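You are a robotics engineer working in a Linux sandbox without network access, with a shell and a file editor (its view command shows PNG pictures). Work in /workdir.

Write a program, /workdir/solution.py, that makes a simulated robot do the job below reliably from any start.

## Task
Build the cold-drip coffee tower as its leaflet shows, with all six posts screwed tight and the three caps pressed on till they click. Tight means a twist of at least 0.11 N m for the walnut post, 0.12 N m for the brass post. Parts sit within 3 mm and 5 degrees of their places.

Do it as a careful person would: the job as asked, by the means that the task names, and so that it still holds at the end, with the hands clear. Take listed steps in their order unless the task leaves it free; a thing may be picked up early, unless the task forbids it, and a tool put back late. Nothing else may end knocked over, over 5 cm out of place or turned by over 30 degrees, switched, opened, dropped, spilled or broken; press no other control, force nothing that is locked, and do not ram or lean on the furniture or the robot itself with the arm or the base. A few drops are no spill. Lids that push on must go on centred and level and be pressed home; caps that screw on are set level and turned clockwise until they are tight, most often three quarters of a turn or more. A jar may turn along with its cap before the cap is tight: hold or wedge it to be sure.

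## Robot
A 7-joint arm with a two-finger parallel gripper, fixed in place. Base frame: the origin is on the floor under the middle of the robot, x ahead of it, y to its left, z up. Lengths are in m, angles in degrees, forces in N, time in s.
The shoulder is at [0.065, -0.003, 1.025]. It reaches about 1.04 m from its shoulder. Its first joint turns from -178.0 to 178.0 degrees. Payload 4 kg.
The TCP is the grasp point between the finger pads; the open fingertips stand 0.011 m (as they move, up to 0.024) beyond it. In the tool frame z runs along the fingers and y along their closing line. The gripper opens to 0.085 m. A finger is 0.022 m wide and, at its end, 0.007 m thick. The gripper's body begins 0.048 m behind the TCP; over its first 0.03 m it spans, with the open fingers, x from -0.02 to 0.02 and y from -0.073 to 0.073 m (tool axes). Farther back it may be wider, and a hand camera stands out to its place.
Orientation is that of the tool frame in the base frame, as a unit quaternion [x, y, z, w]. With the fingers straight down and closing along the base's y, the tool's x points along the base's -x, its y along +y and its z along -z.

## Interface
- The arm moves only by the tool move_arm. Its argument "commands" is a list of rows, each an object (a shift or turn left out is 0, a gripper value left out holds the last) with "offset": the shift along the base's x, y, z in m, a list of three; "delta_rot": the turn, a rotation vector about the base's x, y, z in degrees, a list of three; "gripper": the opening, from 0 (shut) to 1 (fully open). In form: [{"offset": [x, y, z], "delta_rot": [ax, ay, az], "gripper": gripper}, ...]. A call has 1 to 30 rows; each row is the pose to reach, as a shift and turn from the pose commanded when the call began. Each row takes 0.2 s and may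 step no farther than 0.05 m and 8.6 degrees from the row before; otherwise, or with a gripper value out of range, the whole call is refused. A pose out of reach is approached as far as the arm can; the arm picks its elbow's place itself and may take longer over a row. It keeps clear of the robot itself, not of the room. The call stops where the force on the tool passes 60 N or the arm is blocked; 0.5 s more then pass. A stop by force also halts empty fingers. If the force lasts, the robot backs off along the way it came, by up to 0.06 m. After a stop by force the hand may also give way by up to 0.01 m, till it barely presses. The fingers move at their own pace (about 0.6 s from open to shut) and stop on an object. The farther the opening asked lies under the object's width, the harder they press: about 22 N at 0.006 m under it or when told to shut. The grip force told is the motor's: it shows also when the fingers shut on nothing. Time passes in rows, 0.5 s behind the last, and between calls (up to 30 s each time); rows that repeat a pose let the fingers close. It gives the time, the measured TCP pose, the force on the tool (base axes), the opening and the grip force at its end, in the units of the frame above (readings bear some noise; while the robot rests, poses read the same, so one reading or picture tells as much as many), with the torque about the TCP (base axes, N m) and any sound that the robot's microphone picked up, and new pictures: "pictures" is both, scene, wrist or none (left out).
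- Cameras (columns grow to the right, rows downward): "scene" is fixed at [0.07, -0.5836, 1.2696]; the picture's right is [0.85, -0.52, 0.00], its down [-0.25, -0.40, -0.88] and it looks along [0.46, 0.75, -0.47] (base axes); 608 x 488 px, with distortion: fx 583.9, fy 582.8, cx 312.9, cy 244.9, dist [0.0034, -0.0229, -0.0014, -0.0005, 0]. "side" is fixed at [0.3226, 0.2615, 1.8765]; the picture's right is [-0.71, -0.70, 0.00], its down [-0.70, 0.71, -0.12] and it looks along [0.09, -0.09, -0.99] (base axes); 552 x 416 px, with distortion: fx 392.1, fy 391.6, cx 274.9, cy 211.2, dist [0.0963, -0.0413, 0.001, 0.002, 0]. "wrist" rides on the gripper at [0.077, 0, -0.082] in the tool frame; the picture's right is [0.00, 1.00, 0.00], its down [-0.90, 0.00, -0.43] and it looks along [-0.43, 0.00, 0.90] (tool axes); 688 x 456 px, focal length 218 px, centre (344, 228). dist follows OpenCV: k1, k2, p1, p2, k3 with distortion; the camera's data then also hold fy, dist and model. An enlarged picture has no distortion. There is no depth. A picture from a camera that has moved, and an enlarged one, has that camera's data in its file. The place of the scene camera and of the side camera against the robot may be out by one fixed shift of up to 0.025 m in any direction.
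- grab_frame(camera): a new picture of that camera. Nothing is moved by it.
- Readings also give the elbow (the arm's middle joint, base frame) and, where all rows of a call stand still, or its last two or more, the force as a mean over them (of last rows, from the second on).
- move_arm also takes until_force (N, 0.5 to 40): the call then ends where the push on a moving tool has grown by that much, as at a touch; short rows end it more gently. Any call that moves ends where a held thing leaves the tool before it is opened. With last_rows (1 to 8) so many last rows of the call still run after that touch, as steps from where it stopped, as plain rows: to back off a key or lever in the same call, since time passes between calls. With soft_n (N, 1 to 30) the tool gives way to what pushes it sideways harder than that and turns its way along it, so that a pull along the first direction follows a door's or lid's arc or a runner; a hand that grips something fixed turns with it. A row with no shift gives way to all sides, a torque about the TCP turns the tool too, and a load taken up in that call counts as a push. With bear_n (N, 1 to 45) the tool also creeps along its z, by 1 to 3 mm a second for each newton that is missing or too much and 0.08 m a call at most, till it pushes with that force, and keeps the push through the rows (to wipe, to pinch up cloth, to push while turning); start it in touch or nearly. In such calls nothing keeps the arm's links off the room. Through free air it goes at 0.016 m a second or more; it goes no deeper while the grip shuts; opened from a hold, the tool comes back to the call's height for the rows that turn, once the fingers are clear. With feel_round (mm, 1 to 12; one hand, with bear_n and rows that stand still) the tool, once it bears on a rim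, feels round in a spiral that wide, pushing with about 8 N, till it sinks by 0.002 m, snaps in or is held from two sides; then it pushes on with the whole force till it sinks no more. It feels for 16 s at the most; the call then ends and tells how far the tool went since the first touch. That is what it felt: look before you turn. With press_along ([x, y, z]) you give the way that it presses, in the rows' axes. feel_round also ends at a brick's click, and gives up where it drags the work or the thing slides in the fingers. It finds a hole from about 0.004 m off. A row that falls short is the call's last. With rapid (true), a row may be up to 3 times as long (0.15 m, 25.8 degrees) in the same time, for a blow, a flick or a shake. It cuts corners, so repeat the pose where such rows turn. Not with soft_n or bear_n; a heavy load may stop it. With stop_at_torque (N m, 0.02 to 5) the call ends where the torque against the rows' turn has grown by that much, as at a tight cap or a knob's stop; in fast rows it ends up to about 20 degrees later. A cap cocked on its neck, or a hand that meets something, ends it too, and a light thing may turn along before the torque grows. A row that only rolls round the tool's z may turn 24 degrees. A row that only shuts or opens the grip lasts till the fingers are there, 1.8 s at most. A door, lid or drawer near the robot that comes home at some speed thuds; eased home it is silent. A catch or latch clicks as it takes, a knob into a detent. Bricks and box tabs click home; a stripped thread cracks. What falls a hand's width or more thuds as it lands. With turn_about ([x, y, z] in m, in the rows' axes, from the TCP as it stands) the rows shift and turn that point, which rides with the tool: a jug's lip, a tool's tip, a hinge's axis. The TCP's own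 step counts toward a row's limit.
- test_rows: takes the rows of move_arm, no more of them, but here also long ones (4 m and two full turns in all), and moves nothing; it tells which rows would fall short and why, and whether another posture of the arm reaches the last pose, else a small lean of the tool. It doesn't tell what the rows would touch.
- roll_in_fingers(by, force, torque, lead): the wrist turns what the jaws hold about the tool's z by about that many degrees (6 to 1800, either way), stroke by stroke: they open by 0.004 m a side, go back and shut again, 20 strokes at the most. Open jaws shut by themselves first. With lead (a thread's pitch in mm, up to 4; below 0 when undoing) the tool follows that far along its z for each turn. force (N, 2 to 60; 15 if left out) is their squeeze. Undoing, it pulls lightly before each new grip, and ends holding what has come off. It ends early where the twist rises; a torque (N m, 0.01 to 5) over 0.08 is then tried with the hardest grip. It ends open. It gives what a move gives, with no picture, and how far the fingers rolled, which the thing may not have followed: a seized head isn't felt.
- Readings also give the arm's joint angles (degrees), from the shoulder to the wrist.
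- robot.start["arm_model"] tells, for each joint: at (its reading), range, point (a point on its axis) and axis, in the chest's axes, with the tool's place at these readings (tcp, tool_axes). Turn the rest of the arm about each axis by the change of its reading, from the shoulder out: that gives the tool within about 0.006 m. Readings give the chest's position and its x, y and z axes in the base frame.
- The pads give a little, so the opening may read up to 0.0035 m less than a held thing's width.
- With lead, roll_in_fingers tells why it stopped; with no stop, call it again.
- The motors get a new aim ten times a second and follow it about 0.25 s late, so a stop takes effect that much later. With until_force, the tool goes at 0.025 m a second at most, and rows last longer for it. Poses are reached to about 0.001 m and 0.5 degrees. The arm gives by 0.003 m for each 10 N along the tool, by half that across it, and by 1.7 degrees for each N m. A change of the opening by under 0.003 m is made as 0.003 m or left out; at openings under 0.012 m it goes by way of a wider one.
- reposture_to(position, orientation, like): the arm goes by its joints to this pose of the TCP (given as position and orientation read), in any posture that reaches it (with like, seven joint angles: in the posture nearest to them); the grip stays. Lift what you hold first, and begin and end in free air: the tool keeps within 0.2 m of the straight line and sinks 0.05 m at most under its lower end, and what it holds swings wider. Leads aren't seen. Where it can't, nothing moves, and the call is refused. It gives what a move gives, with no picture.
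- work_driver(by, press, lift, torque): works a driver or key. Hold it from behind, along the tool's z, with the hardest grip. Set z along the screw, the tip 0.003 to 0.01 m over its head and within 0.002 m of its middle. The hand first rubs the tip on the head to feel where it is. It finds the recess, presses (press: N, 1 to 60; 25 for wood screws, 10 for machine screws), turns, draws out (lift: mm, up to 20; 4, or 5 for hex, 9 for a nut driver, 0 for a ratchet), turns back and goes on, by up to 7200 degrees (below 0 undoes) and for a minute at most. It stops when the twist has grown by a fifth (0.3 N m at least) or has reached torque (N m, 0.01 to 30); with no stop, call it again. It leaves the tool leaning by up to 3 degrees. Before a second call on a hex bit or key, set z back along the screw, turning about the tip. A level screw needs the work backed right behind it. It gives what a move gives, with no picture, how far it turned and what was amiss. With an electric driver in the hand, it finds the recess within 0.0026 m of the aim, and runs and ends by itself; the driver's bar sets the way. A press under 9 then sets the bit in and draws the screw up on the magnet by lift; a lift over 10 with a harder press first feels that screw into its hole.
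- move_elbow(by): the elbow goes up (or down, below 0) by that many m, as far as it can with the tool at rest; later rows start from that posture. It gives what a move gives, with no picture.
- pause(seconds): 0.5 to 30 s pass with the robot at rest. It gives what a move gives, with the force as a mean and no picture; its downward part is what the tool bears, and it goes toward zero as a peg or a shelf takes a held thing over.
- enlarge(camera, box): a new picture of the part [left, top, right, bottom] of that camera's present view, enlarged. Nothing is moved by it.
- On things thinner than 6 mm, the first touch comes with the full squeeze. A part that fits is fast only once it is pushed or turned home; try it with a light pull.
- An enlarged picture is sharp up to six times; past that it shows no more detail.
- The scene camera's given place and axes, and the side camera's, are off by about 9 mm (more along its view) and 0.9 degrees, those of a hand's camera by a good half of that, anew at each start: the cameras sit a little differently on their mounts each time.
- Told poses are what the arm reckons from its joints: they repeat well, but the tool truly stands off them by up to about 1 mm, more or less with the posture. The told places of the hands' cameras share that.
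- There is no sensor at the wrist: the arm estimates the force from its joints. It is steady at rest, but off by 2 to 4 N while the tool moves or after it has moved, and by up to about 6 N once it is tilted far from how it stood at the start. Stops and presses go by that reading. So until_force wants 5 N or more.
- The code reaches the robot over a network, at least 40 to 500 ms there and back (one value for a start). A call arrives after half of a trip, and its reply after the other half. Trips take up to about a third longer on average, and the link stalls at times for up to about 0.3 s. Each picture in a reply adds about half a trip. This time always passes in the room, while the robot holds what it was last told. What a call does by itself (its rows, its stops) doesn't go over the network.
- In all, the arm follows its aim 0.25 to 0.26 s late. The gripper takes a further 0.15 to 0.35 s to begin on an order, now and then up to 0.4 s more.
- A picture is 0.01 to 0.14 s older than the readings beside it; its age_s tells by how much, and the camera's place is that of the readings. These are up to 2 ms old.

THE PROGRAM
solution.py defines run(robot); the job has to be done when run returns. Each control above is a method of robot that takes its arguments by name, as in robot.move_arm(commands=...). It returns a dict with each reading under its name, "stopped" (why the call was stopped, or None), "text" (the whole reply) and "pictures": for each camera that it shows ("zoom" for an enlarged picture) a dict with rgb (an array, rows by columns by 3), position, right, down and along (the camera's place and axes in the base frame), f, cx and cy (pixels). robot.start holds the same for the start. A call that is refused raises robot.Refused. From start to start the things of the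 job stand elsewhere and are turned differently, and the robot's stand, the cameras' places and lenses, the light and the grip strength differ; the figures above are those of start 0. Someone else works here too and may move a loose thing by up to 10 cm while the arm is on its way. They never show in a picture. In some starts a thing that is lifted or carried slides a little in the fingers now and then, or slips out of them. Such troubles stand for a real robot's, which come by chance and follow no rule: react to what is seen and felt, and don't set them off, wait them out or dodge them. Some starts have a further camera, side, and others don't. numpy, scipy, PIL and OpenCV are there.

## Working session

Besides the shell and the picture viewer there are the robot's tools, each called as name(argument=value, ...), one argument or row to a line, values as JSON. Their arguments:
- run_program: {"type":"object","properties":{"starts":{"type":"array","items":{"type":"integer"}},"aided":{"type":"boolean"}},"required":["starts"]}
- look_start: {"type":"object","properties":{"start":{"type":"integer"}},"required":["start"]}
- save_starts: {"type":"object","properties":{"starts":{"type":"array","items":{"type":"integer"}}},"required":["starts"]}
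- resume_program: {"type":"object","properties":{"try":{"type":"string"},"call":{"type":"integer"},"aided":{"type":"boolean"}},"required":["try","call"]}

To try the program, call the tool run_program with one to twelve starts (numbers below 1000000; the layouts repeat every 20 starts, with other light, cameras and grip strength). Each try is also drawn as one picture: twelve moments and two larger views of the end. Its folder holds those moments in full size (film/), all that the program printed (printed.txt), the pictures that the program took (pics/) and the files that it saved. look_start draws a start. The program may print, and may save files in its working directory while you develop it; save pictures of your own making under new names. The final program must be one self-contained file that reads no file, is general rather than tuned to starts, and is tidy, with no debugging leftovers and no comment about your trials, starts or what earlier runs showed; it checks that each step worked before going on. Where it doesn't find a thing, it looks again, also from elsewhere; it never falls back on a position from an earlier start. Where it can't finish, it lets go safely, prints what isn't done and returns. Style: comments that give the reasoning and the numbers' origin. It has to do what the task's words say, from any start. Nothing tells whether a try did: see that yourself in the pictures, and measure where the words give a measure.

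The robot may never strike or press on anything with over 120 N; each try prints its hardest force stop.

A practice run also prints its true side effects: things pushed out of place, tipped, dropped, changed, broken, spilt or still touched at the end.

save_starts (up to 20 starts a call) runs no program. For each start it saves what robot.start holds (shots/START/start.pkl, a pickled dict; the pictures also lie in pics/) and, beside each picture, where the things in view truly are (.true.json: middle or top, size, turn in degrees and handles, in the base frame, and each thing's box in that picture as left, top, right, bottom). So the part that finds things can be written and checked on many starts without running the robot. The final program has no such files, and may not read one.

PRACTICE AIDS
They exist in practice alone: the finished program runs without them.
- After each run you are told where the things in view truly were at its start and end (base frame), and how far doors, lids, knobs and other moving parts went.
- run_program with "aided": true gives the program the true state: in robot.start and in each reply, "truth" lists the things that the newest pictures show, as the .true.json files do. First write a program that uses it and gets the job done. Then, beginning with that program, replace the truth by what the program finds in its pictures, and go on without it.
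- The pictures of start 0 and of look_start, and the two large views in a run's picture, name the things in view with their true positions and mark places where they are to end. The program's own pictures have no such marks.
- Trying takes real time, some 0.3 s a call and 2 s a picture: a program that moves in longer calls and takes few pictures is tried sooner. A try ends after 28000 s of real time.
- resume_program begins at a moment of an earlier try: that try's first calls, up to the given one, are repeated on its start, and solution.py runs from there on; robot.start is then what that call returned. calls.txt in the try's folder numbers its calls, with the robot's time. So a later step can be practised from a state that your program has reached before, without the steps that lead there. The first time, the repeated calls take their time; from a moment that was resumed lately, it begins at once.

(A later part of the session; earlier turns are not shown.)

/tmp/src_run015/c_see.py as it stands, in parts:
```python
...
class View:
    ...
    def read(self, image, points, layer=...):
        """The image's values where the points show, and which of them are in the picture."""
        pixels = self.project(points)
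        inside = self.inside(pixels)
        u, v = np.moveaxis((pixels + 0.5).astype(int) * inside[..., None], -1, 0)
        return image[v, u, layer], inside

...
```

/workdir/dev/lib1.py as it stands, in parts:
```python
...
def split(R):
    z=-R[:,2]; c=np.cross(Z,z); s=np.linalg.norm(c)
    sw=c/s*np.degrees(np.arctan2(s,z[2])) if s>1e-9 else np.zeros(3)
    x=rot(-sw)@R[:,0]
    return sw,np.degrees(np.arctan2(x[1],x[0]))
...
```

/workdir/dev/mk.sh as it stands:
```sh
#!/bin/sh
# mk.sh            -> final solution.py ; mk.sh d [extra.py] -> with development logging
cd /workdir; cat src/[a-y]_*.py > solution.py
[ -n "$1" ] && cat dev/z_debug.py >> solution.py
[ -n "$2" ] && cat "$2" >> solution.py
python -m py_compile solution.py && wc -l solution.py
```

```bash
cd /workdir/dev; cat > pv.py <<'E'
import sys,cv2,glob,numpy as np
ims=[]
for a in sys.argv[1:]:
    if '_' in a: d='/workdir/runs/'+a; continue
    lo,hi=map(int,(a+'-'+a).split('-')[:2])
    for f in sorted(glob.glob(d+'/pics/*_zoom.png')):
        n=int(f.split('/')[-1].split('_')[0])-1
        if lo<=n<=hi:
            im=cv2.imread(f); cv2.putText(im,f'{d[-3:]} call {n}',(5,25),0,0.8,(0,255,255),2); ims.append(im)
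cols=3 if len(ims)!=4 else 2; w=620
ims=[cv2.resize(i,(w,int(w*0.663)),interpolation=cv2.INTER_AREA) for i in ims]
while len(ims)%cols: ims.append(ims[0]*0)
cv2.imwrite('/workdir/pics/a.png',np.vstack([np.hstack(ims[i:i+cols]) for i in range(0,len(ims),cols)]))
E
python pv.py 016_start100 197-231; for s in 117 118 103 119; do n=$(grep reposture ../runs/016_start$s/calls.txt | tail -1 | cut -d' ' -f1); echo == $s; awk -v n=$n '$1>=n-42 && $1<=n' ../runs/016_start$s/calls.txt | tr '\n' ';'; echo; done
```

```text
== 117
209 1082.1 s move_arm;210 1083.8 s move_arm;211 1084.1 s enlarge;212 1088.2 s move_arm;213 1089.7 s move_arm;214 1091.3 s move_arm;215 1101.0 s move_arm;216 1103.2 s move_arm;217 1103.5 s enlarge;218 1105.9 s move_arm;219 1106.2 s enlarge;220 1110.4 s move_arm;221 1111.8 s move_arm;222 1113.4 s move_arm;223 1113.7 s enlarge;224 1116.6 s move_arm;225 1120.2 s move_arm;226 1181.9 s roll_in_fingers;227 1208.0 s roll_in_fingers;228 1209.5 s move_arm;229 1211.0 s move_arm;230 1220.5 s move_arm;231 1222.9 s move_arm;232 1223.2 s enlarge;233 1226.0 s move_arm;234 1227.4 s move_arm;235 1229.0 s move_arm;236 1240.0 s move_arm;237 1241.3 s move_arm;238 1241.6 s enlarge;239 1244.4 s move_arm;240 1244.7 s enlarge;241 1248.6 s move_arm;242 1249.8 s move_arm;243 1250.1 s enlarge;244 1253.2 s move_arm;245 1253.4 s enlarge;246 1257.7 s move_arm;247 1276.7 s move_arm;248 1278.7 s move_arm;249 1280.1 s move_arm;250 1282.3 s move_arm;251 1284.9 s reposture_to;
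== 118
261 1260.5 s move_elbow;262 1262.1 s move_elbow;263 1268.8 s move_arm;264 1270.4 s move_arm;265 1270.5 s enlarge;266 1273.4 s move_arm;267 1274.6 s move_arm;268 1276.0 s move_arm;269 1285.6 s move_arm;270 1286.4 s move_arm;271 1286.5 s enlarge;272 1289.2 s move_arm;273 1289.3 s enlarge;274 1294.8 s move_arm;275 1296.0 s move_arm;276 1297.2 s move_arm;277 1297.4 s enlarge;278 1303.2 s move_arm;279 1303.3 s enlarge;280 1304.6 s move_elbow;281 1310.0 s move_arm;282 1310.2 s enlarge;283 1341.5 s move_arm;284 1341.6 s enlarge;285 1344.4 s move_arm;286 1345.8 s move_arm;287 1347.3 s move_arm;288 1359.4 s move_arm;289 1359.5 s enlarge;290 1362.3 s move_arm;291 1362.4 s enlarge;292 1366.4 s move_arm;293 1367.4 s move_arm;294 1367.5 s enlarge;295 1370.2 s move_arm;296 1370.3 s enlarge;297 1374.5 s move_arm;298 1387.4 s move_arm;299 1388.6 s move_arm;300 1389.9 s move_arm;301 1390.0 s enlarge;302 1392.5 s move_arm;303 1394.8 s reposture_to;
== 103
268 1321.1 s move_elbow;269 1328.1 s move_arm;270 1330.3 s move_arm;271 1330.4 s enlarge;272 1333.3 s move_arm;273 1334.5 s move_arm;274 1335.9 s move_arm;275 1337.3 s move_elbow;276 1347.9 s move_arm;277 1348.0 s enlarge;278 1350.4 s move_arm;279 1350.5 s enlarge;280 1354.1 s move_arm;281 1355.3 s move_arm;282 1356.6 s move_arm;283 1356.8 s enlarge;284 1359.8 s move_arm;285 1364.9 s move_arm;286 1365.7 s move_arm;287 1369.8 s move_arm;288 1369.9 s enlarge;289 1374.4 s move_arm;290 1374.5 s enlarge;291 1397.8 s move_arm;292 1398.6 s move_arm;293 1398.7 s enlarge;294 1401.6 s move_arm;295 1402.8 s move_arm;296 1404.2 s move_arm;297 1418.0 s move_arm;298 1418.1 s enlarge;299 1420.9 s move_arm;300 1421.0 s enlarge;301 1435.8 s move_arm;302 1438.2 s move_arm;303 1438.3 s enlarge;304 1440.4 s move_arm;305 1440.5 s enlarge;306 1443.7 s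 move_arm;307 1444.7 s move_arm;308 1445.9 s move_arm;309 1449.3 s move_arm;310 1453.2 s reposture_to;
== 119
280 1432.9 s enlarge;281 1436.3 s move_arm;282 1437.8 s move_arm;283 1439.7 s move_arm;284 1451.6 s move_arm;285 1452.0 s enlarge;286 1455.4 s move_arm;287 1455.8 s enlarge;288 1460.1 s move_arm;289 1461.4 s move_arm;290 1461.8 s enlarge;291 1465.1 s move_arm;292 1465.5 s enlarge;293 1469.9 s move_arm;294 1477.3 s move_arm;295 1478.9 s move_arm;296 1480.3 s move_arm;297 1480.8 s enlarge;298 1484.6 s move_arm;299 1489.9 s move_arm;300 1491.0 s move_arm;301 1498.2 s move_arm;302 1498.7 s enlarge;303 1503.8 s move_arm;304 1504.2 s enlarge;305 1537.7 s move_arm;306 1538.1 s enlarge;307 1541.2 s move_arm;308 1542.7 s move_arm;309 1544.4 s move_arm;310 1563.8 s move_arm;311 1566.5 s move_arm;312 1566.9 s enlarge;313 1582.6 s move_arm;314 1584.3 s move_arm;315 1584.8 s enlarge;316 1587.6 s move_arm;317 1588.0 s enlarge;318 1592.3 s move_arm;319 1593.8 s move_arm;320 1595.3 s move_arm;321 1599.0 s move_arm;322 1603.7 s reposture_to;
```

View /workdir/pics/a.png

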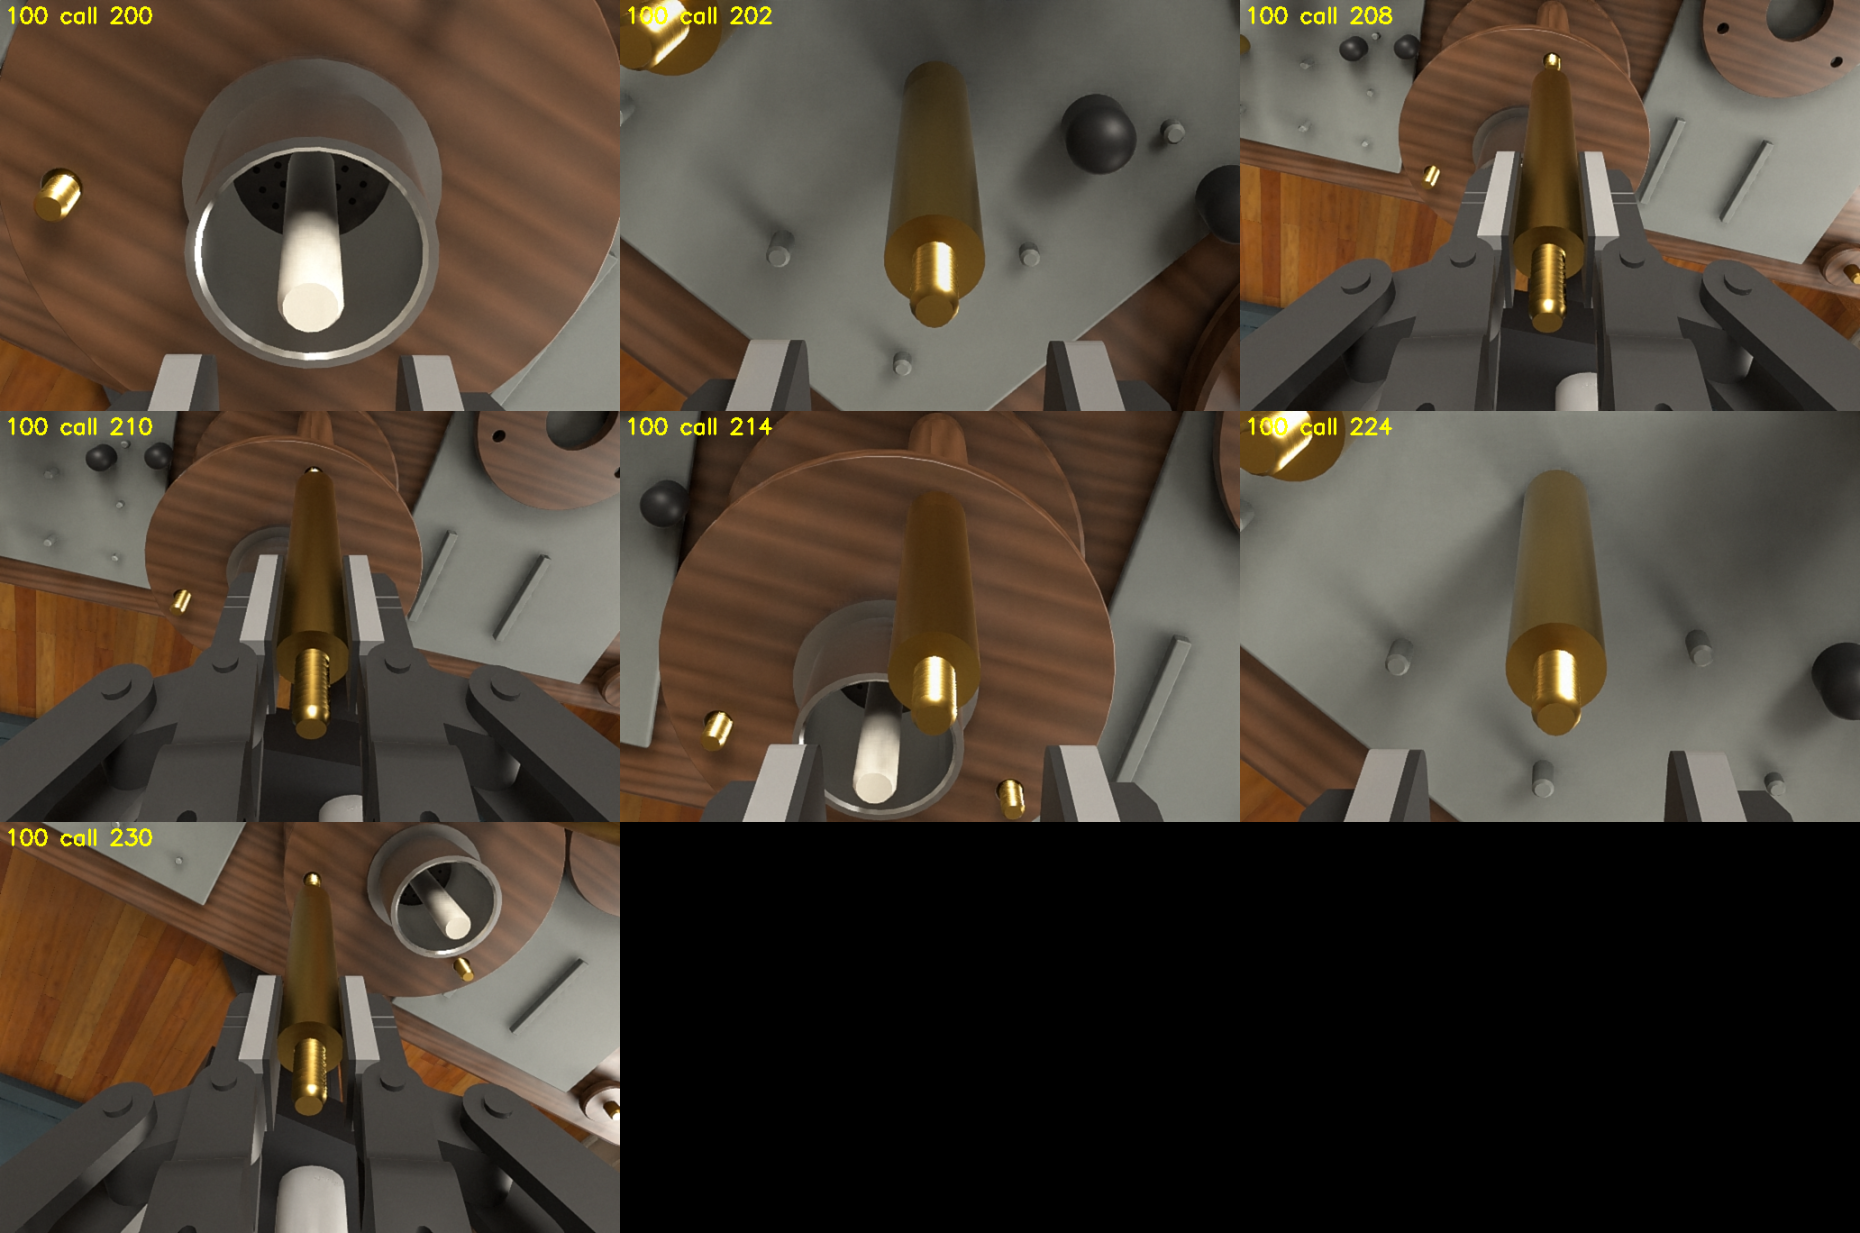

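```bash
cd /workdir/dev; python - <<'E'
s=open('pv.py').read()
s=s.replace("""    for f in sorted(glob.glob(d+'/pics/*_zoom.png')):
        n=int(f.split('/')[-1].split('_')[0])-1
""","""    for n,f in zip([int(l.split()[0]) for l in open(d+'/calls.txt') if 'enlarge' in l],sorted(glob.glob(d+'/pics/*_zoom.png'))):
""")
open('pv.py','w').write(s)
E
python pv.py 016_start100 212-230
```

```text
(no output)
```

View /workdir/pics/a.png

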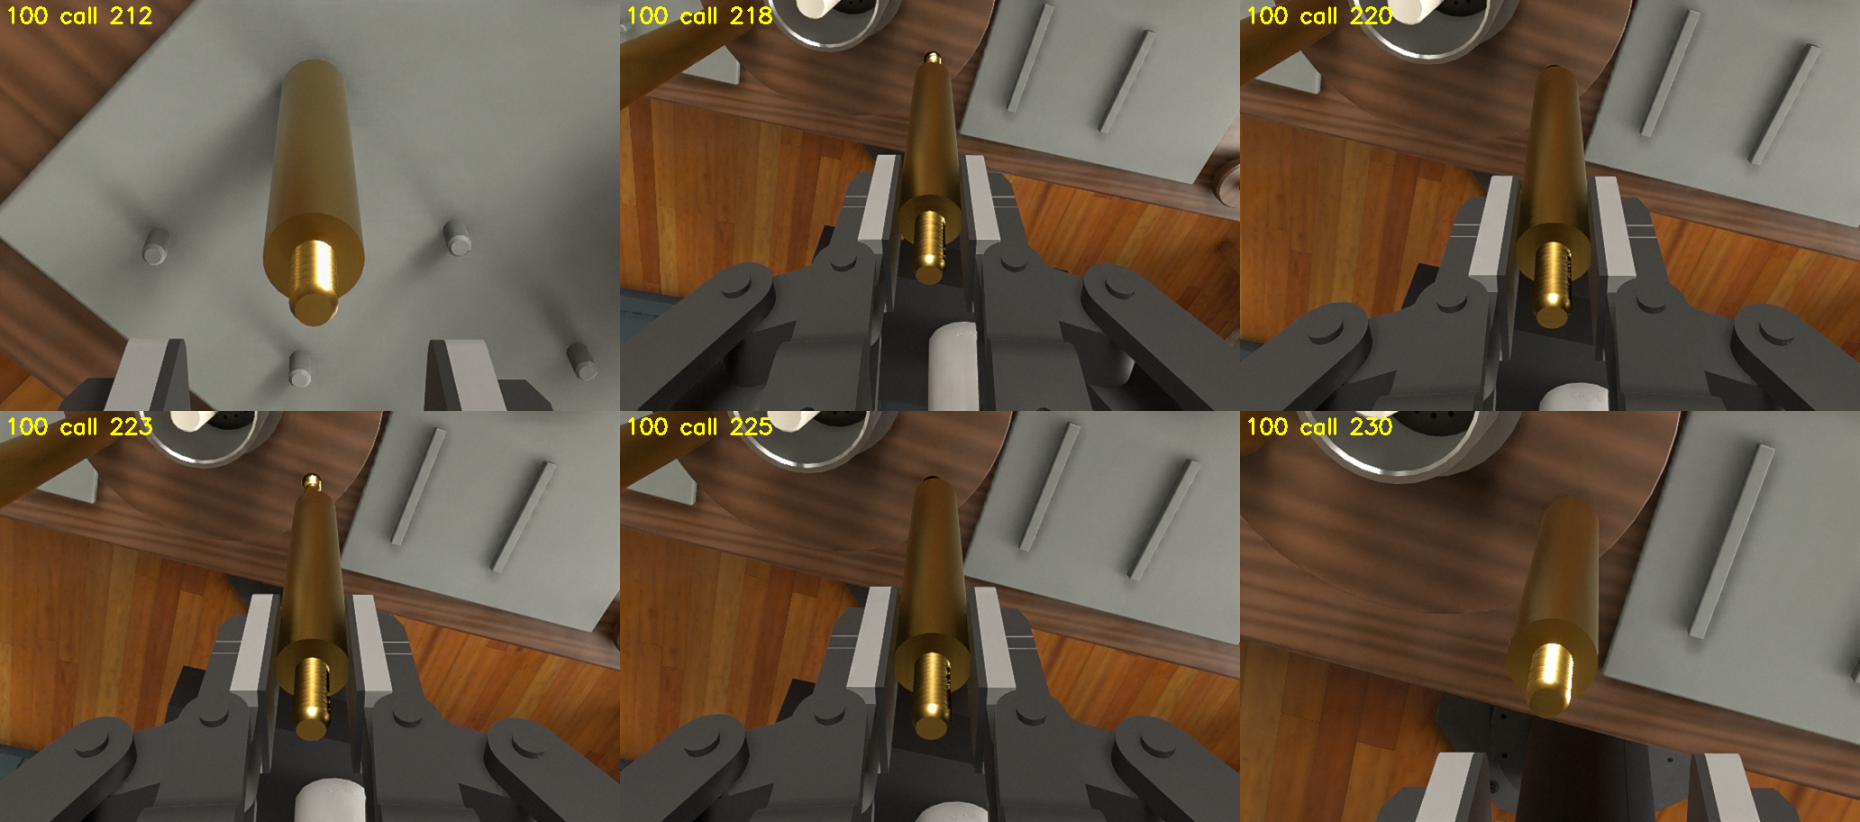

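```bash
cd /workdir/dev; python pv.py 016_start117 238-245 016_start118 289-301; cp ../pics/a.png ../pics/b.png; python pv.py 016_start103 298-305 016_start119 285-297 312-317
```

```text
(no output)
```

View /workdir/pics/b.png

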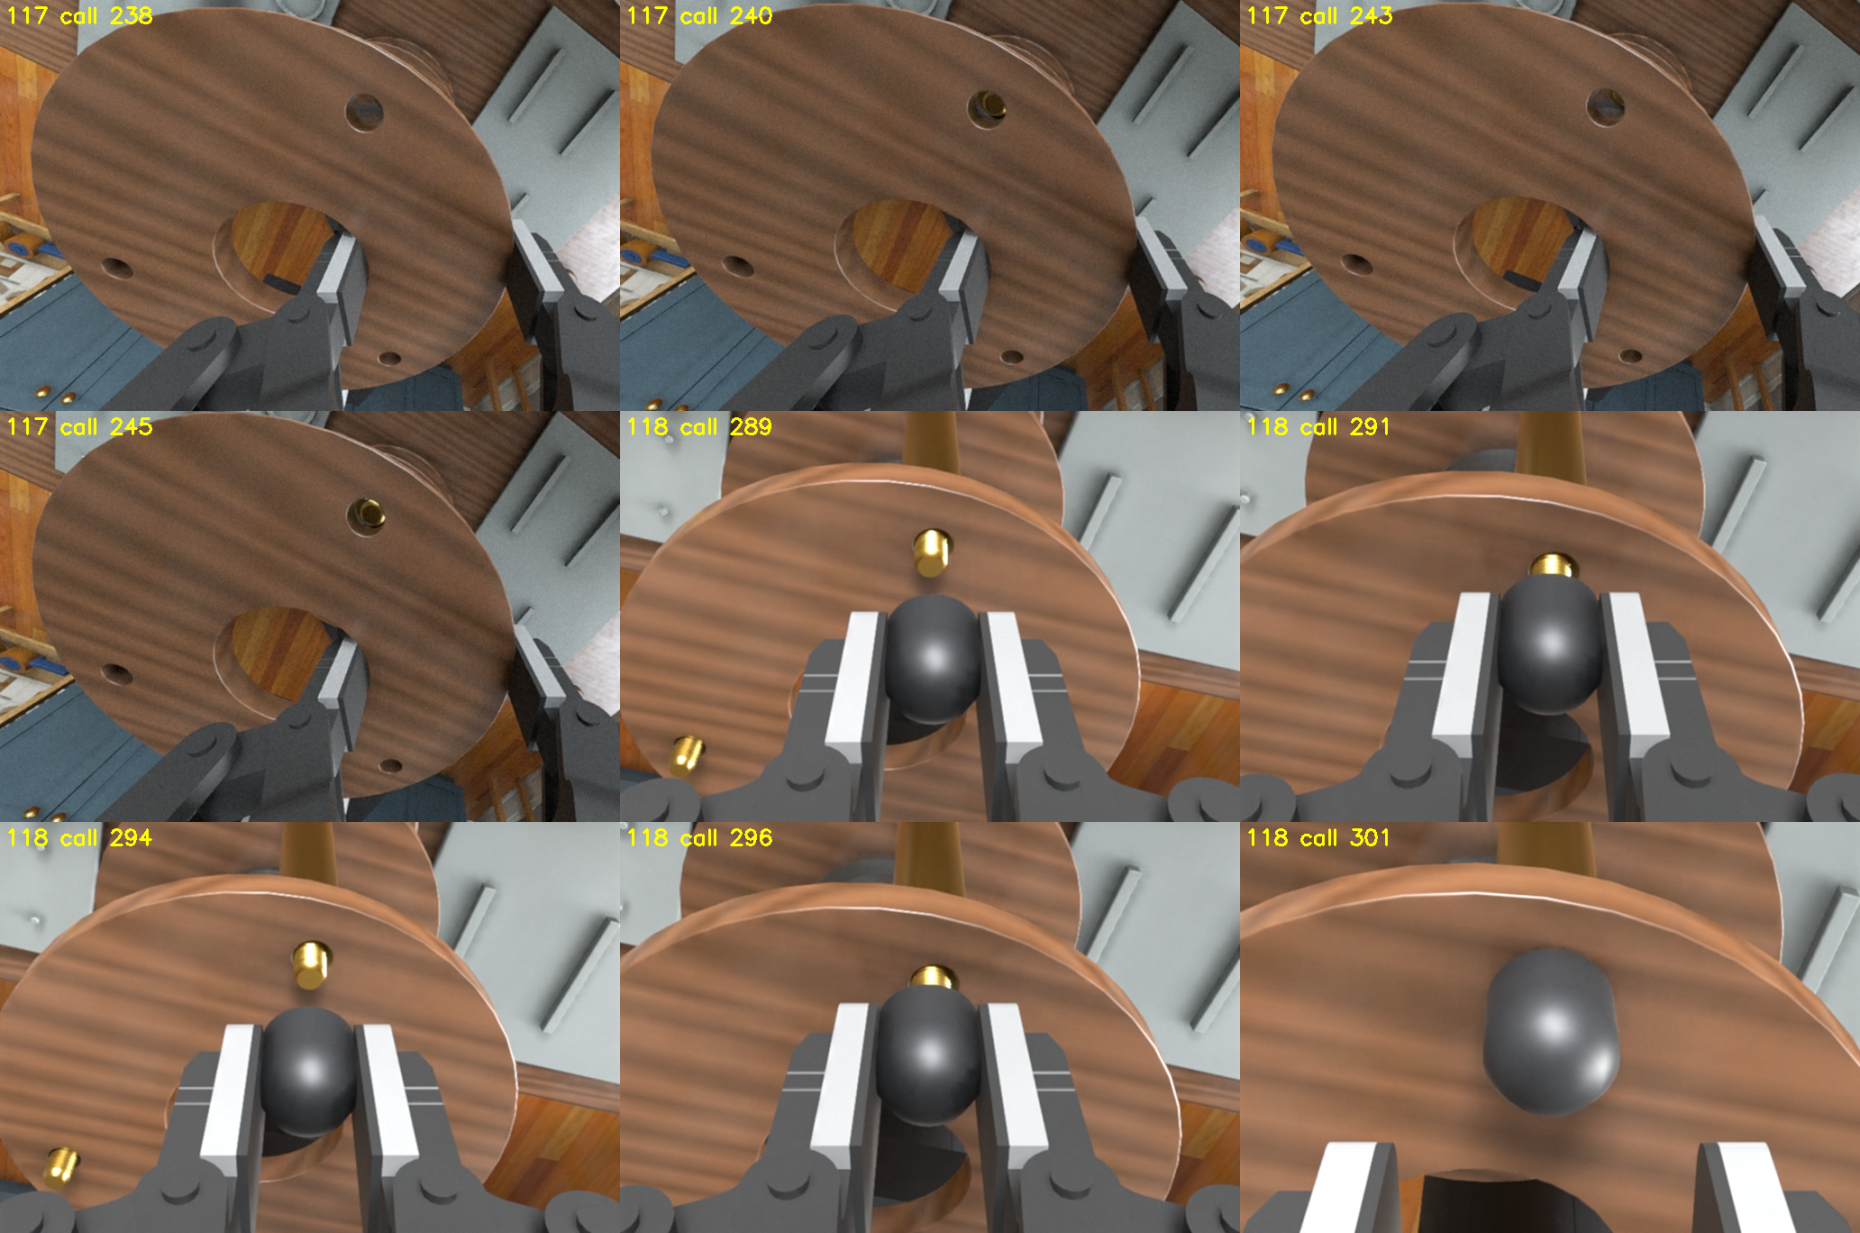

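View /workdir/pics/a.png

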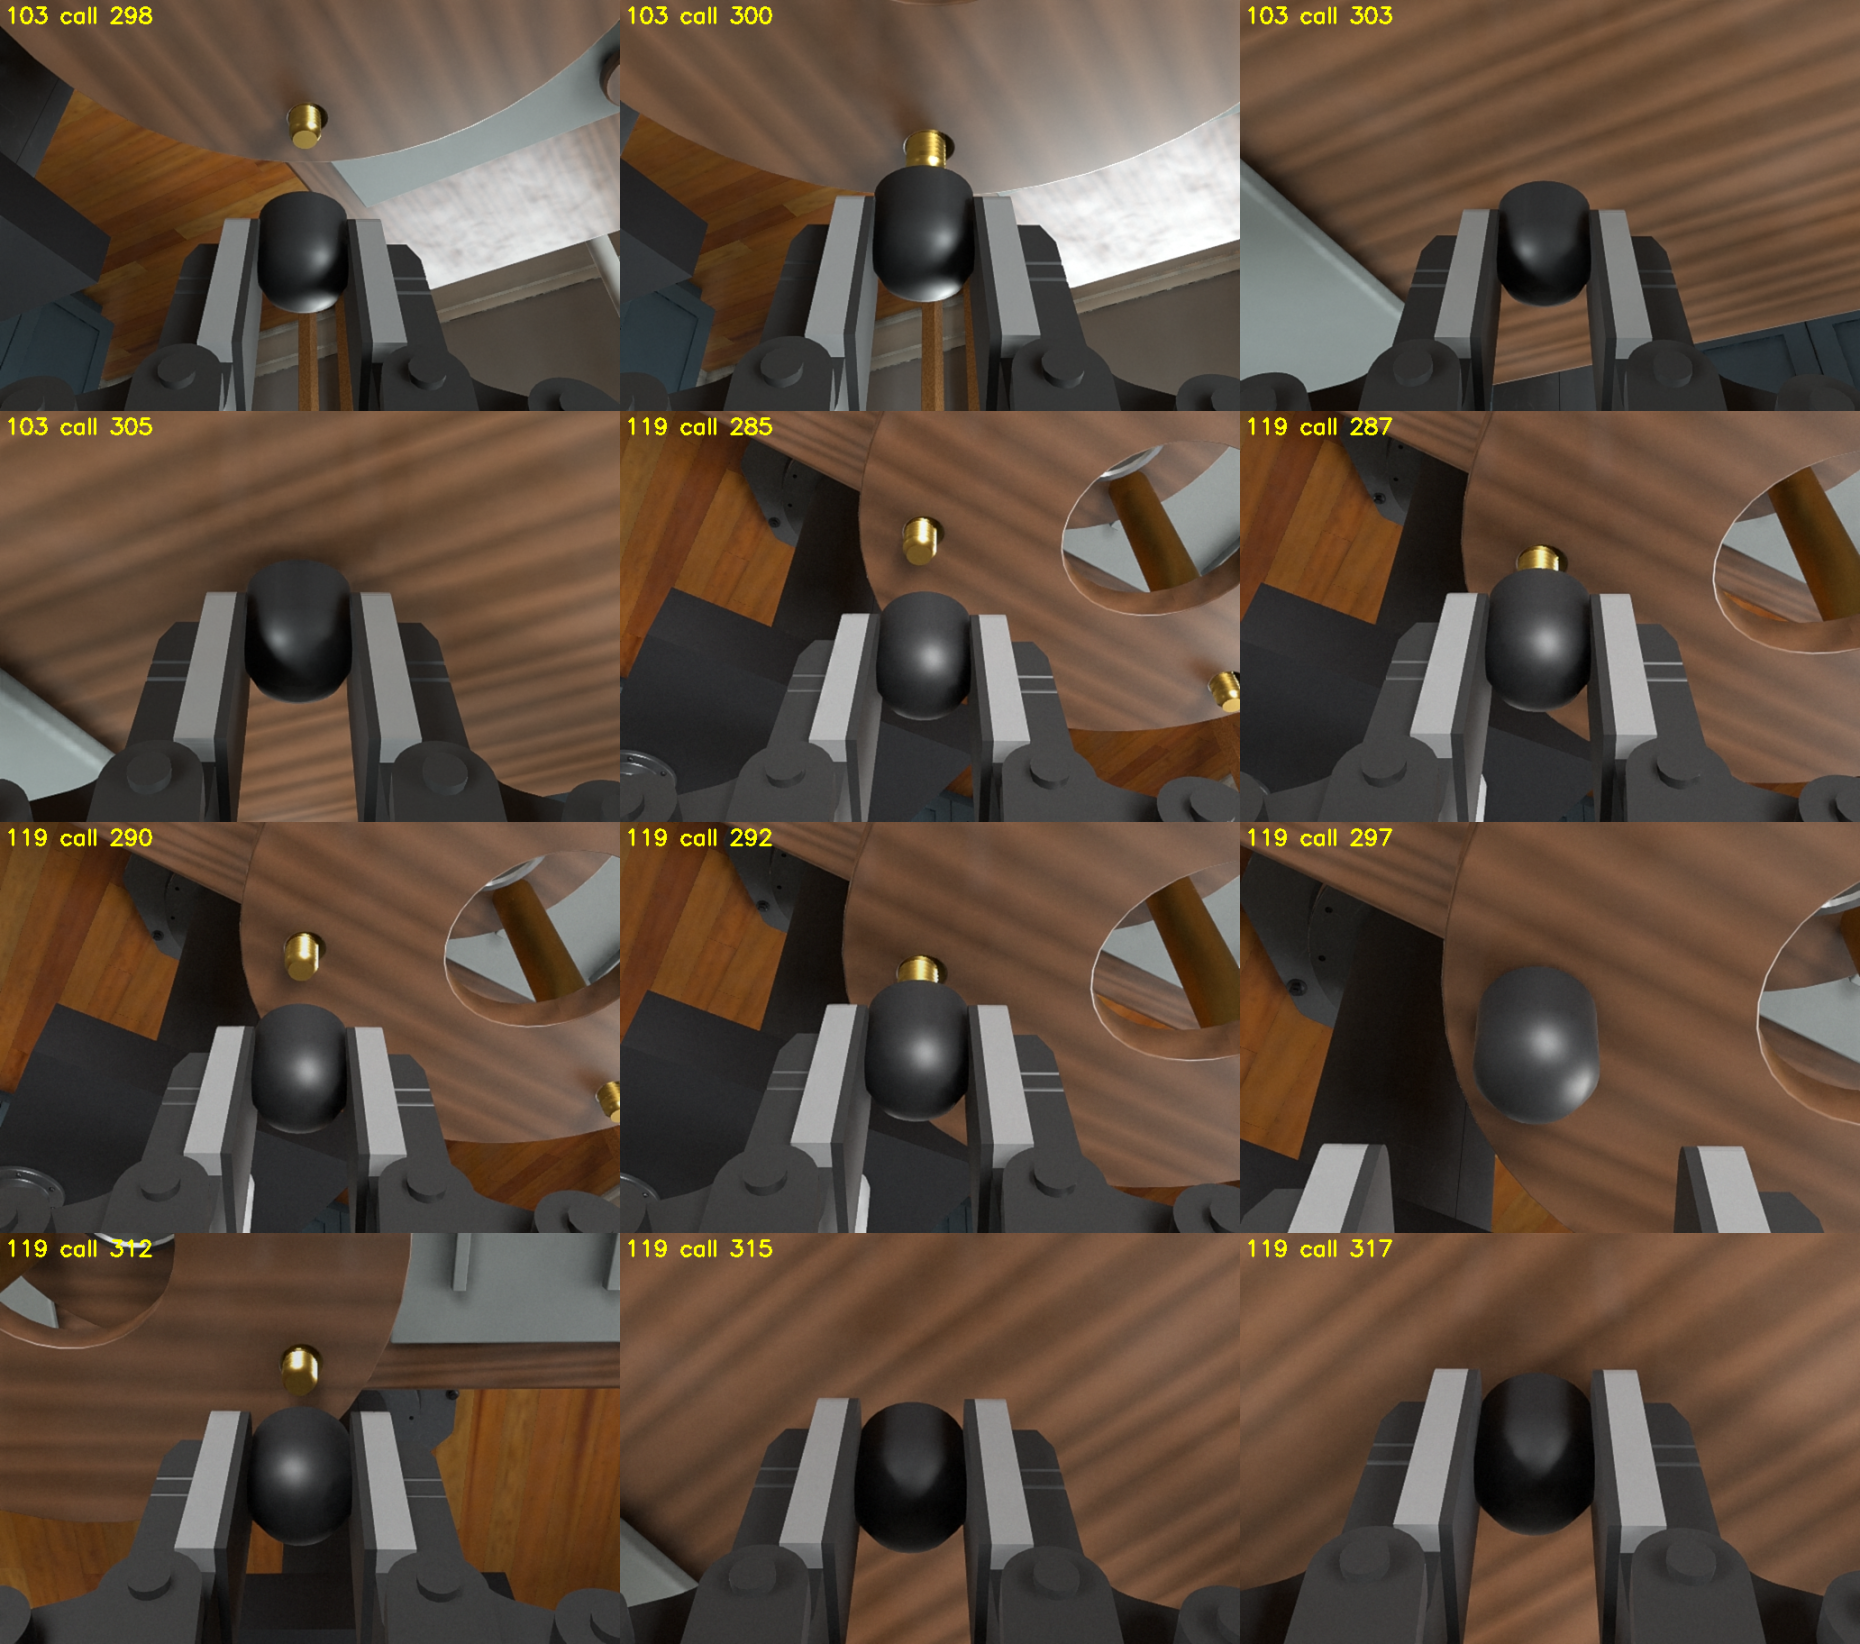

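```bash
cd /workdir; cp solution.py /tmp/solution_run016.py; rm -rf /tmp/src_run016; cp -r src /tmp/src_run016; cat dev/z_debug.py; dev/mk.sh d
```

```text
# ============ development logging (not part of the final program)
import pickle as _pk, time as _time, traceback as _tb, sys as _sys, builtins as _bi
np.set_printoptions(suppress=True, linewidth=200, precision=1)
_LOG = open('dbg.txt', 'w'); _V = []; _J = []; _N = [0]; _T0 = _time.time(); _TRUTH = []
def _log(*a): _bi.print(*a, file=_LOG, flush=True)
def print(*a):
    t = f"[{_N[0]} t={_J[0].arm.state['time']:.0f} rt={_time.time()-_T0:.0f}]"; _log('##', t, *a)
    if not str(a[0]).startswith('Step'): _bi.print(t, *a)
def _d(t): return f"{t.shape.name}@{t.foot*1e3} tilt {t.tilt:.1f} h{heading_of(t.axis):.0f}"
def _state(job):
    tt = lambda t: (t.shape.name, t.foot.copy(), t.axes.copy())
    r = job.room
    return dict(loose=[tt(t) for t in r.loose], tower=[tt(t) for t in r.tower.parts], held=job.held and tt(job.held), table=r.table, board=r.board,
                cam=(job.camera.shift, job.camera.twist, job.camera.gain), done=job.done)
def _flush():
    for v in _V:
        if 'after' not in v: v['after'] = _state(_J[0])
_call = Arm.call
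def _c(self, control, **k):
    _flush(); _N[0] += 1
    try: return _call(self, control, **k)
    finally:
        s = self.state; ex = {a: s[a] for a in ('heard', 'fingers rolled', 'strokes') if s.get(a)}
        kk = {a: b for a, b in k.items() if a not in ('commands', 'position', 'orientation', 'like')}
        _log(f"  {_N[0]} {control[:6]} {len(k.get('commands', []))} {kk or ''} t={s['time']:.0f} p={np.array(s['position'])*1e3} e={(self.pose.tcp-self.aim.tcp)*1e3} F={np.array(s['force'])} w={s['width']*1e3:.1f} j={np.round(s['joint angles']).astype(int)} el={(s['elbow']-SHOULDER)@np.cross(unit((self.pose.wrist-SHOULDER)*FLAT),UP)*1e3:.0f} {ex or ''} {str(s['stopped'] or '')[:90]}")
Arm.call = _c
_pic = Arm.picture
def _p(self, box, camera):
    _N[0] += 1; v = _pic(self, box, camera); f = _sys._getframe(1)
    while f.f_code.co_name == 'close_up': f = f.f_back
    _V.append(dict(n=_N[0], tag=f.f_code.co_name, pic=dict(f=v.focal, cx=v.centre[0] + .5, cy=v.centre[1] + .5, position=v.told_eye, right=v.told_axes[:, 0], down=v.told_axes[:, 1], along=v.told_axes[:, 2]),
                   tcp=self.pose.tcp, axes=self.pose.axes, w=self.opening, before=_state(_J[0])))
    _LASTV[:] = [v]; return v
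_LASTV = []
Arm.picture = _p
def _wrap(cls, name, after, before=lambda *a: None):
    f = getattr(cls, name)
    def g(self, *a):
        b = before(self, *a); r = None
        try:
            r = f(self, *a); return r
        finally:
            try: after(self, b, r, *a)
            except Exception: _log(_tb.format_exc())
    setattr(cls, name, g)
_init = Job.__init__
def _i(self, robot): _init(self, robot); _J.append(self)
Job.__init__ = _i
_wrap(Job, 'calibrate', lambda s, b, r: _log('calibrated', s.camera.shift*1e3, np.radians(turn_of(s.camera.twist))*1e3, s.room.table*1e3, s.camera.gain*10))
_wrap(Job, 'survey', lambda s, b, r: _log('survey board', len(s.room.board), 'tower', s.room.tower.parts and (_d(s.room.tower.parts[0]), round(heading_of(s.room.tower.parts[0].axes[:, 0]), 1), round(edge_match(s.views, s.room.tower, s.room.loose), 2)), *[f"\n     {_d(t)} {match(s.views, t, s.room.things()):.2f}" for t in s.room.loose]))
_wrap(Job, 'confirm', lambda s, b, r, v, t: _log(f'confirm {_N[0]}', _d(t), f"m={match(v, t, s.room.things()):.2f} e={edge_match(v, t, s.room.things()):.2f}"))
def _sb(s, seat): return s.held.shifted(), seat.goal.foot, heading_of(s.room.tower.parts[0].axes[:, 0])
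def _sa(s, b, r, seat):
    part = s.arm.pose.carrying(s.held)
    _log(f'sight {_N[0]} held moved', (s.held.foot-b[0].foot)*1e3, turn_of(s.held.axes@b[0].axes.T), 'goal', seat.goal.foot*1e3, 'moved', (seat.goal.foot-b[1])*1e3, f"yaw {heading_of(s.room.tower.parts[0].axes[:, 0]):.1f} e={edge_match(_LASTV, part, s.room.things()):.2f} p={paint_match(_LASTV, part, s.room.things()):.2f} tower={edge_match(_LASTV, s.room.tower, [part]):.2f}")
_wrap(Job, 'sight', _sa, _sb)
_wrap(Job, 'lower', lambda s, b, r, seat, roll: s.held and _log('LOWERED', seat.shape.name, 'foot off', (s.arm.pose.carrying(s.held).foot-seat.goal.foot)*1e3, f'tilt {s.arm.pose.carrying(s.held).tilt:.1f}'))
_holds = Seat.holds
def _h(self, t):
    if _sys._getframe(1).f_code.co_name == 'accept': _log(f'accept {_N[0]}', t.shape.name, (t.middle-self.goal.middle)*1e3, f'tilt {t.tilt:.1f} m={match(_LASTV, t, _J[0].room.things()):.2f}')
    return _holds(self, t)
Seat.holds = _h
def _tb4(s, thing, plan):
    roll, held, seat, fr = plan; a = Pose.putting(held, thing.rolled(roll)); b = Pose.putting(held, seat.goal.rolled(fr))
    _log('TRANSFER', _d(thing), '->', _d(seat.goal), f"lean {angle_between(a.way,-UP):.0f}/{angle_between(b.way,-UP):.0f}", a.posture()[3:], b.posture()[3:])
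_wrap(Job, 'transfer', lambda *a: None, _tb4)
_run = run
def run(robot):
    try: _run(robot)
    except Exception: _log(_tb.format_exc()); _bi.print(_tb.format_exc()[-900:])
    _flush(); _pk.dump(_V, open('views.pkl', 'wb'))
1960 solution.py
```

run_program(
  starts=[100,117,118,119],
)

```text
start 100: the program ran to its end; ended at 1570 s after 345 calls; force stops 0; side effects: none; picture: runs/017_start100/film.png
truly, at the start (base frame, m): tower base middle [0.52, 0.2, 0.767], turned -90.0 degrees; ring shelf middle [0.468, 0.01, 0.771], turned -90.0 degrees; ring shelf middle [0.64, 0.01, 0.771], turned -90.0 degrees; blue-banded beaker middle [0.521, 0.634, 0.785], turned 168.0 degrees; beaker lid middle [0.44, -0.113, 0.766], turned -90.0 degrees; steel filter cup middle [0.585, 0.345, 0.793], turned -90.0 degrees; drip screen middle [0.53, -0.113, 0.799], turned -90.0 degrees; amber water jar middle [0.585, 0.42, 0.805], turned -90.0 degrees; jar lid middle [0.397, -0.201, 0.766], turned -18.0 degrees; walnut post middle [0.415, 0.515, 0.823], turned -90.0 degrees; brass post middle [0.48, 0.515, 0.819], turned -90.0 degrees; post cap middle [0.672, 0.278, 0.76], turned -72.0 degrees; walnut post middle [0.415, 0.455, 0.823], turned -90.0 degrees; brass post middle [0.48, 0.455, 0.819], turned -90.0 degrees; post cap middle [0.505, 0.356, 0.768], turned -28.0 degrees; walnut post middle [0.415, 0.395, 0.823], turned -90.0 degrees
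truly, at the end (base frame, m): tower base middle [0.52, 0.2, 0.767], turned -90.0 degrees; ring shelf middle [0.521, 0.2, 0.885], turned -90.0 degrees; ring shelf middle [0.521, 0.199, 1.0], turned -90.0 degrees; blue-banded beaker middle [0.521, 0.199, 0.807], turned 154.0 degrees; beaker lid middle [0.522, 0.2, 0.843], turned -15.0 degrees; steel filter cup middle [0.522, 0.2, 0.899], turned -119.0 degrees; drip screen middle [0.521, 0.199, 0.91], turned -46.0 degrees; amber water jar middle [0.521, 0.199, 1.012], turned -105.0 degrees; jar lid middle [0.521, 0.199, 1.069], turned 43.0 degrees; walnut post middle [0.489, 0.147, 0.837], turned -117.0 degrees; brass post middle [0.489, 0.147, 0.951], turned -149.0 degrees; post cap middle [0.489, 0.147, 1.016], turned -86.0 degrees; walnut post middle [0.49, 0.253, 0.837], turned -98.0 degrees; brass post middle [0.49, 0.253, 0.951], turned -116.0 degrees; post cap middle [0.49, 0.253, 1.016], turned -89.0 degrees; walnut post middle [0.581, 0.2, 0.837], turned -116.0 degrees
[343 t=1565 rt=1832] The tower is built.

start 117: the program ran to its end; ended at 1712 s after 386 calls; force stops 0; side effects: none; picture: runs/017_start117/film.png
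truly, at the start (base frame, m): tower base middle [0.62, 0.15, 0.767], turned -90.0 degrees; ring shelf middle [0.568, -0.04, 0.771], turned -90.0 degrees; ring shelf middle [0.74, -0.04, 0.771], turned -90.0 degrees; blue-banded beaker middle [0.619, 0.554, 0.785], turned -3.0 degrees; beaker lid middle [0.54, -0.163, 0.766], turned -90.0 degrees; steel filter cup middle [0.685, 0.295, 0.793], turned -90.0 degrees; drip screen middle [0.63, -0.163, 0.799], turned -90.0 degrees; amber water jar middle [0.685, 0.37, 0.805], turned -90.0 degrees; jar lid middle [0.509, -0.253, 0.766], turned 75.0 degrees; walnut post middle [0.515, 0.465, 0.823], turned -90.0 degrees; brass post middle [0.58, 0.465, 0.819], turned -90.0 degrees; post cap middle [0.504, 0.085, 0.76], turned 10.0 degrees; walnut post middle [0.515, 0.405, 0.823], turned -90.0 degrees; brass post middle [0.58, 0.405, 0.819], turned -90.0 degrees; post cap middle [0.565, 0.29, 0.768], turned 0.0 degrees; walnut post middle [0.515, 0.345, 0.823], turned -90.0 degrees
truly, at the end (base frame, m): tower base middle [0.62, 0.15, 0.767], turned -90.0 degrees; ring shelf middle [0.621, 0.151, 0.885], turned -90.0 degrees; ring shelf middle [0.621, 0.15, 1.0], turned -89.0 degrees; blue-banded beaker middle [0.62, 0.15, 0.807], turned -17.0 degrees; beaker lid middle [0.621, 0.15, 0.843], turned -30.0 degrees; steel filter cup middle [0.62, 0.152, 0.899], turned -135.0 degrees; drip screen middle [0.619, 0.151, 0.91], turned -59.0 degrees; amber water jar middle [0.621, 0.151, 1.012], turned -104.0 degrees; jar lid middle [0.621, 0.151, 1.069], turned 121.0 degrees; walnut post middle [0.59, 0.097, 0.837], turned -114.0 degrees; brass post middle [0.59, 0.097, 0.951], turned -136.0 degrees; post cap middle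 [0.681, 0.151, 1.016], turned 42.0 degrees; walnut post middle [0.589, 0.203, 0.837], turned -144.0 degrees; brass post middle [0.589, 0.203, 0.951], turned -128.0 degrees; post cap middle [0.589, 0.203, 1.016], turned -61.0 degrees; walnut post middle [0.681, 0.151, 0.837], turned -112.0 degrees
[57 t=204 rt=397]   the beaker lid is not where it was seen
[384 t=1705 rt=1940] The tower is built.

start 118: the program ran to its end; ended at 1550 s after 346 calls; force stops 0; side effects: none; picture: runs/017_start118/film.png
truly, at the start (base frame, m): tower base middle [0.52, 0.15, 0.767], turned -90.0 degrees; ring shelf middle [0.468, -0.04, 0.771], turned -90.0 degrees; ring shelf middle [0.64, -0.04, 0.771], turned -90.0 degrees; blue-banded beaker middle [0.634, 0.576, 0.785], turned -140.0 degrees; beaker lid middle [0.44, -0.163, 0.766], turned -90.0 degrees; steel filter cup middle [0.585, 0.295, 0.793], turned -90.0 degrees; drip screen middle [0.53, -0.163, 0.799], turned -90.0 degrees; amber water jar middle [0.585, 0.37, 0.805], turned -90.0 degrees; jar lid middle [0.625, -0.163, 0.774], turned -90.0 degrees; walnut post middle [0.415, 0.465, 0.823], turned -90.0 degrees; brass post middle [0.48, 0.465, 0.819], turned -90.0 degrees; post cap middle [0.7, 0.327, 0.76], turned 90.0 degrees; walnut post middle [0.415, 0.405, 0.823], turned -90.0 degrees; brass post middle [0.48, 0.405, 0.819], turned -90.0 degrees; post cap middle [0.465, 0.29, 0.768], turned 0.0 degrees; walnut post middle [0.415, 0.345, 0.823], turned -90.0 degrees
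truly, at the end (base frame, m): tower base middle [0.52, 0.149, 0.767], turned -90.0 degrees; ring shelf middle [0.52, 0.149, 0.885], turned -90.0 degrees; ring shelf middle [0.521, 0.149, 1.0], turned -89.0 degrees; blue-banded beaker middle [0.52, 0.149, 0.807], turned -139.0 degrees; beaker lid middle [0.52, 0.149, 0.843], turned -30.0 degrees; steel filter cup middle [0.52, 0.149, 0.899], turned -135.0 degrees; drip screen middle [0.52, 0.149, 0.91], turned -60.0 degrees; amber water jar middle [0.521, 0.149, 1.012], turned -105.0 degrees; jar lid middle [0.521, 0.149, 1.069], turned -60.0 degrees; walnut post middle [0.489, 0.096, 0.837], turned -113.0 degrees; brass post middle [0.489, 0.096, 0.951], turned -140.0 degrees; post cap middle [0.489, 0.096, 1.016], turned 75.0 degrees; walnut post middle [0.489, 0.202, 0.837], turned -144.0 degrees; brass post middle [0.489, 0.202, 0.951], turned -115.0 degrees; post cap middle [0.581, 0.149, 1.016], turned -44.0 degrees; walnut post middle [0.581, 0.149, 0.837], turned -113.0 degrees
[344 t=1545 rt=1768] The tower is built.

start 119: the program ran to its end; ended at 1671 s after 351 calls; force stops 0; side effects: none; picture: runs/017_start119/film.png
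truly, at the start (base frame, m): tower base middle [0.57, 0.1, 0.767], turned -90.0 degrees; ring shelf middle [0.518, -0.09, 0.771], turned -90.0 degrees; ring shelf middle [0.69, -0.09, 0.771], turned -90.0 degrees; blue-banded beaker middle [0.722, 0.37, 0.788], turned 155.0 degrees; beaker lid middle [0.49, -0.213, 0.766], turned -90.0 degrees; steel filter cup middle [0.635, 0.245, 0.793], turned -90.0 degrees; drip screen middle [0.58, -0.213, 0.799], turned -90.0 degrees; amber water jar middle [0.635, 0.32, 0.805], turned -90.0 degrees; jar lid middle [0.675, -0.213, 0.774], turned -90.0 degrees; walnut post middle [0.465, 0.415, 0.823], turned -90.0 degrees; brass post middle [0.53, 0.415, 0.819], turned -90.0 degrees; post cap middle [0.75, 0.164, 0.76], turned 162.0 degrees; walnut post middle [0.465, 0.355, 0.823], turned -90.0 degrees; brass post middle [0.53, 0.355, 0.819], turned -90.0 degrees; post cap middle [0.515, 0.24, 0.768], turned 0.0 degrees; walnut post middle [0.465, 0.295, 0.823], turned -90.0 degrees
truly, at the end (base frame, m): tower base middle [0.571, 0.099, 0.767], turned -89.0 degrees; ring shelf middle [0.572, 0.1, 0.885], turned -89.0 degrees; ring shelf middle [0.572, 0.099, 1.0], turned -90.0 degrees; blue-banded beaker middle [0.571, 0.099, 0.807], turned 141.0 degrees; beaker lid middle [0.571, 0.098, 0.843], turned -30.0 degrees; steel filter cup middle [0.573, 0.1, 0.899], turned -134.0 degrees; drip screen middle [0.573, 0.099, 0.91], turned -60.0 degrees; amber water jar middle [0.572, 0.099, 1.012], turned -104.0 degrees; jar lid middle [0.572, 0.099, 1.069], turned -59.0 degrees; walnut post middle [0.541, 0.046, 0.837], turned -114.0 degrees; brass post middle [0.541, 0.046, 0.951], turned -152.0 degrees; post cap middle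 [0.541, 0.046, 1.016], turned 149.0 degrees; walnut post middle [0.54, 0.152, 0.837], turned -134.0 degrees; brass post middle [0.54, 0.152, 0.951], turned -135.0 degrees; post cap middle [0.632, 0.1, 1.016], turned -104.0 degrees; walnut post middle [0.632, 0.1, 0.837], turned -113.0 degrees
[349 t=1664 rt=1881] The tower is built.
```

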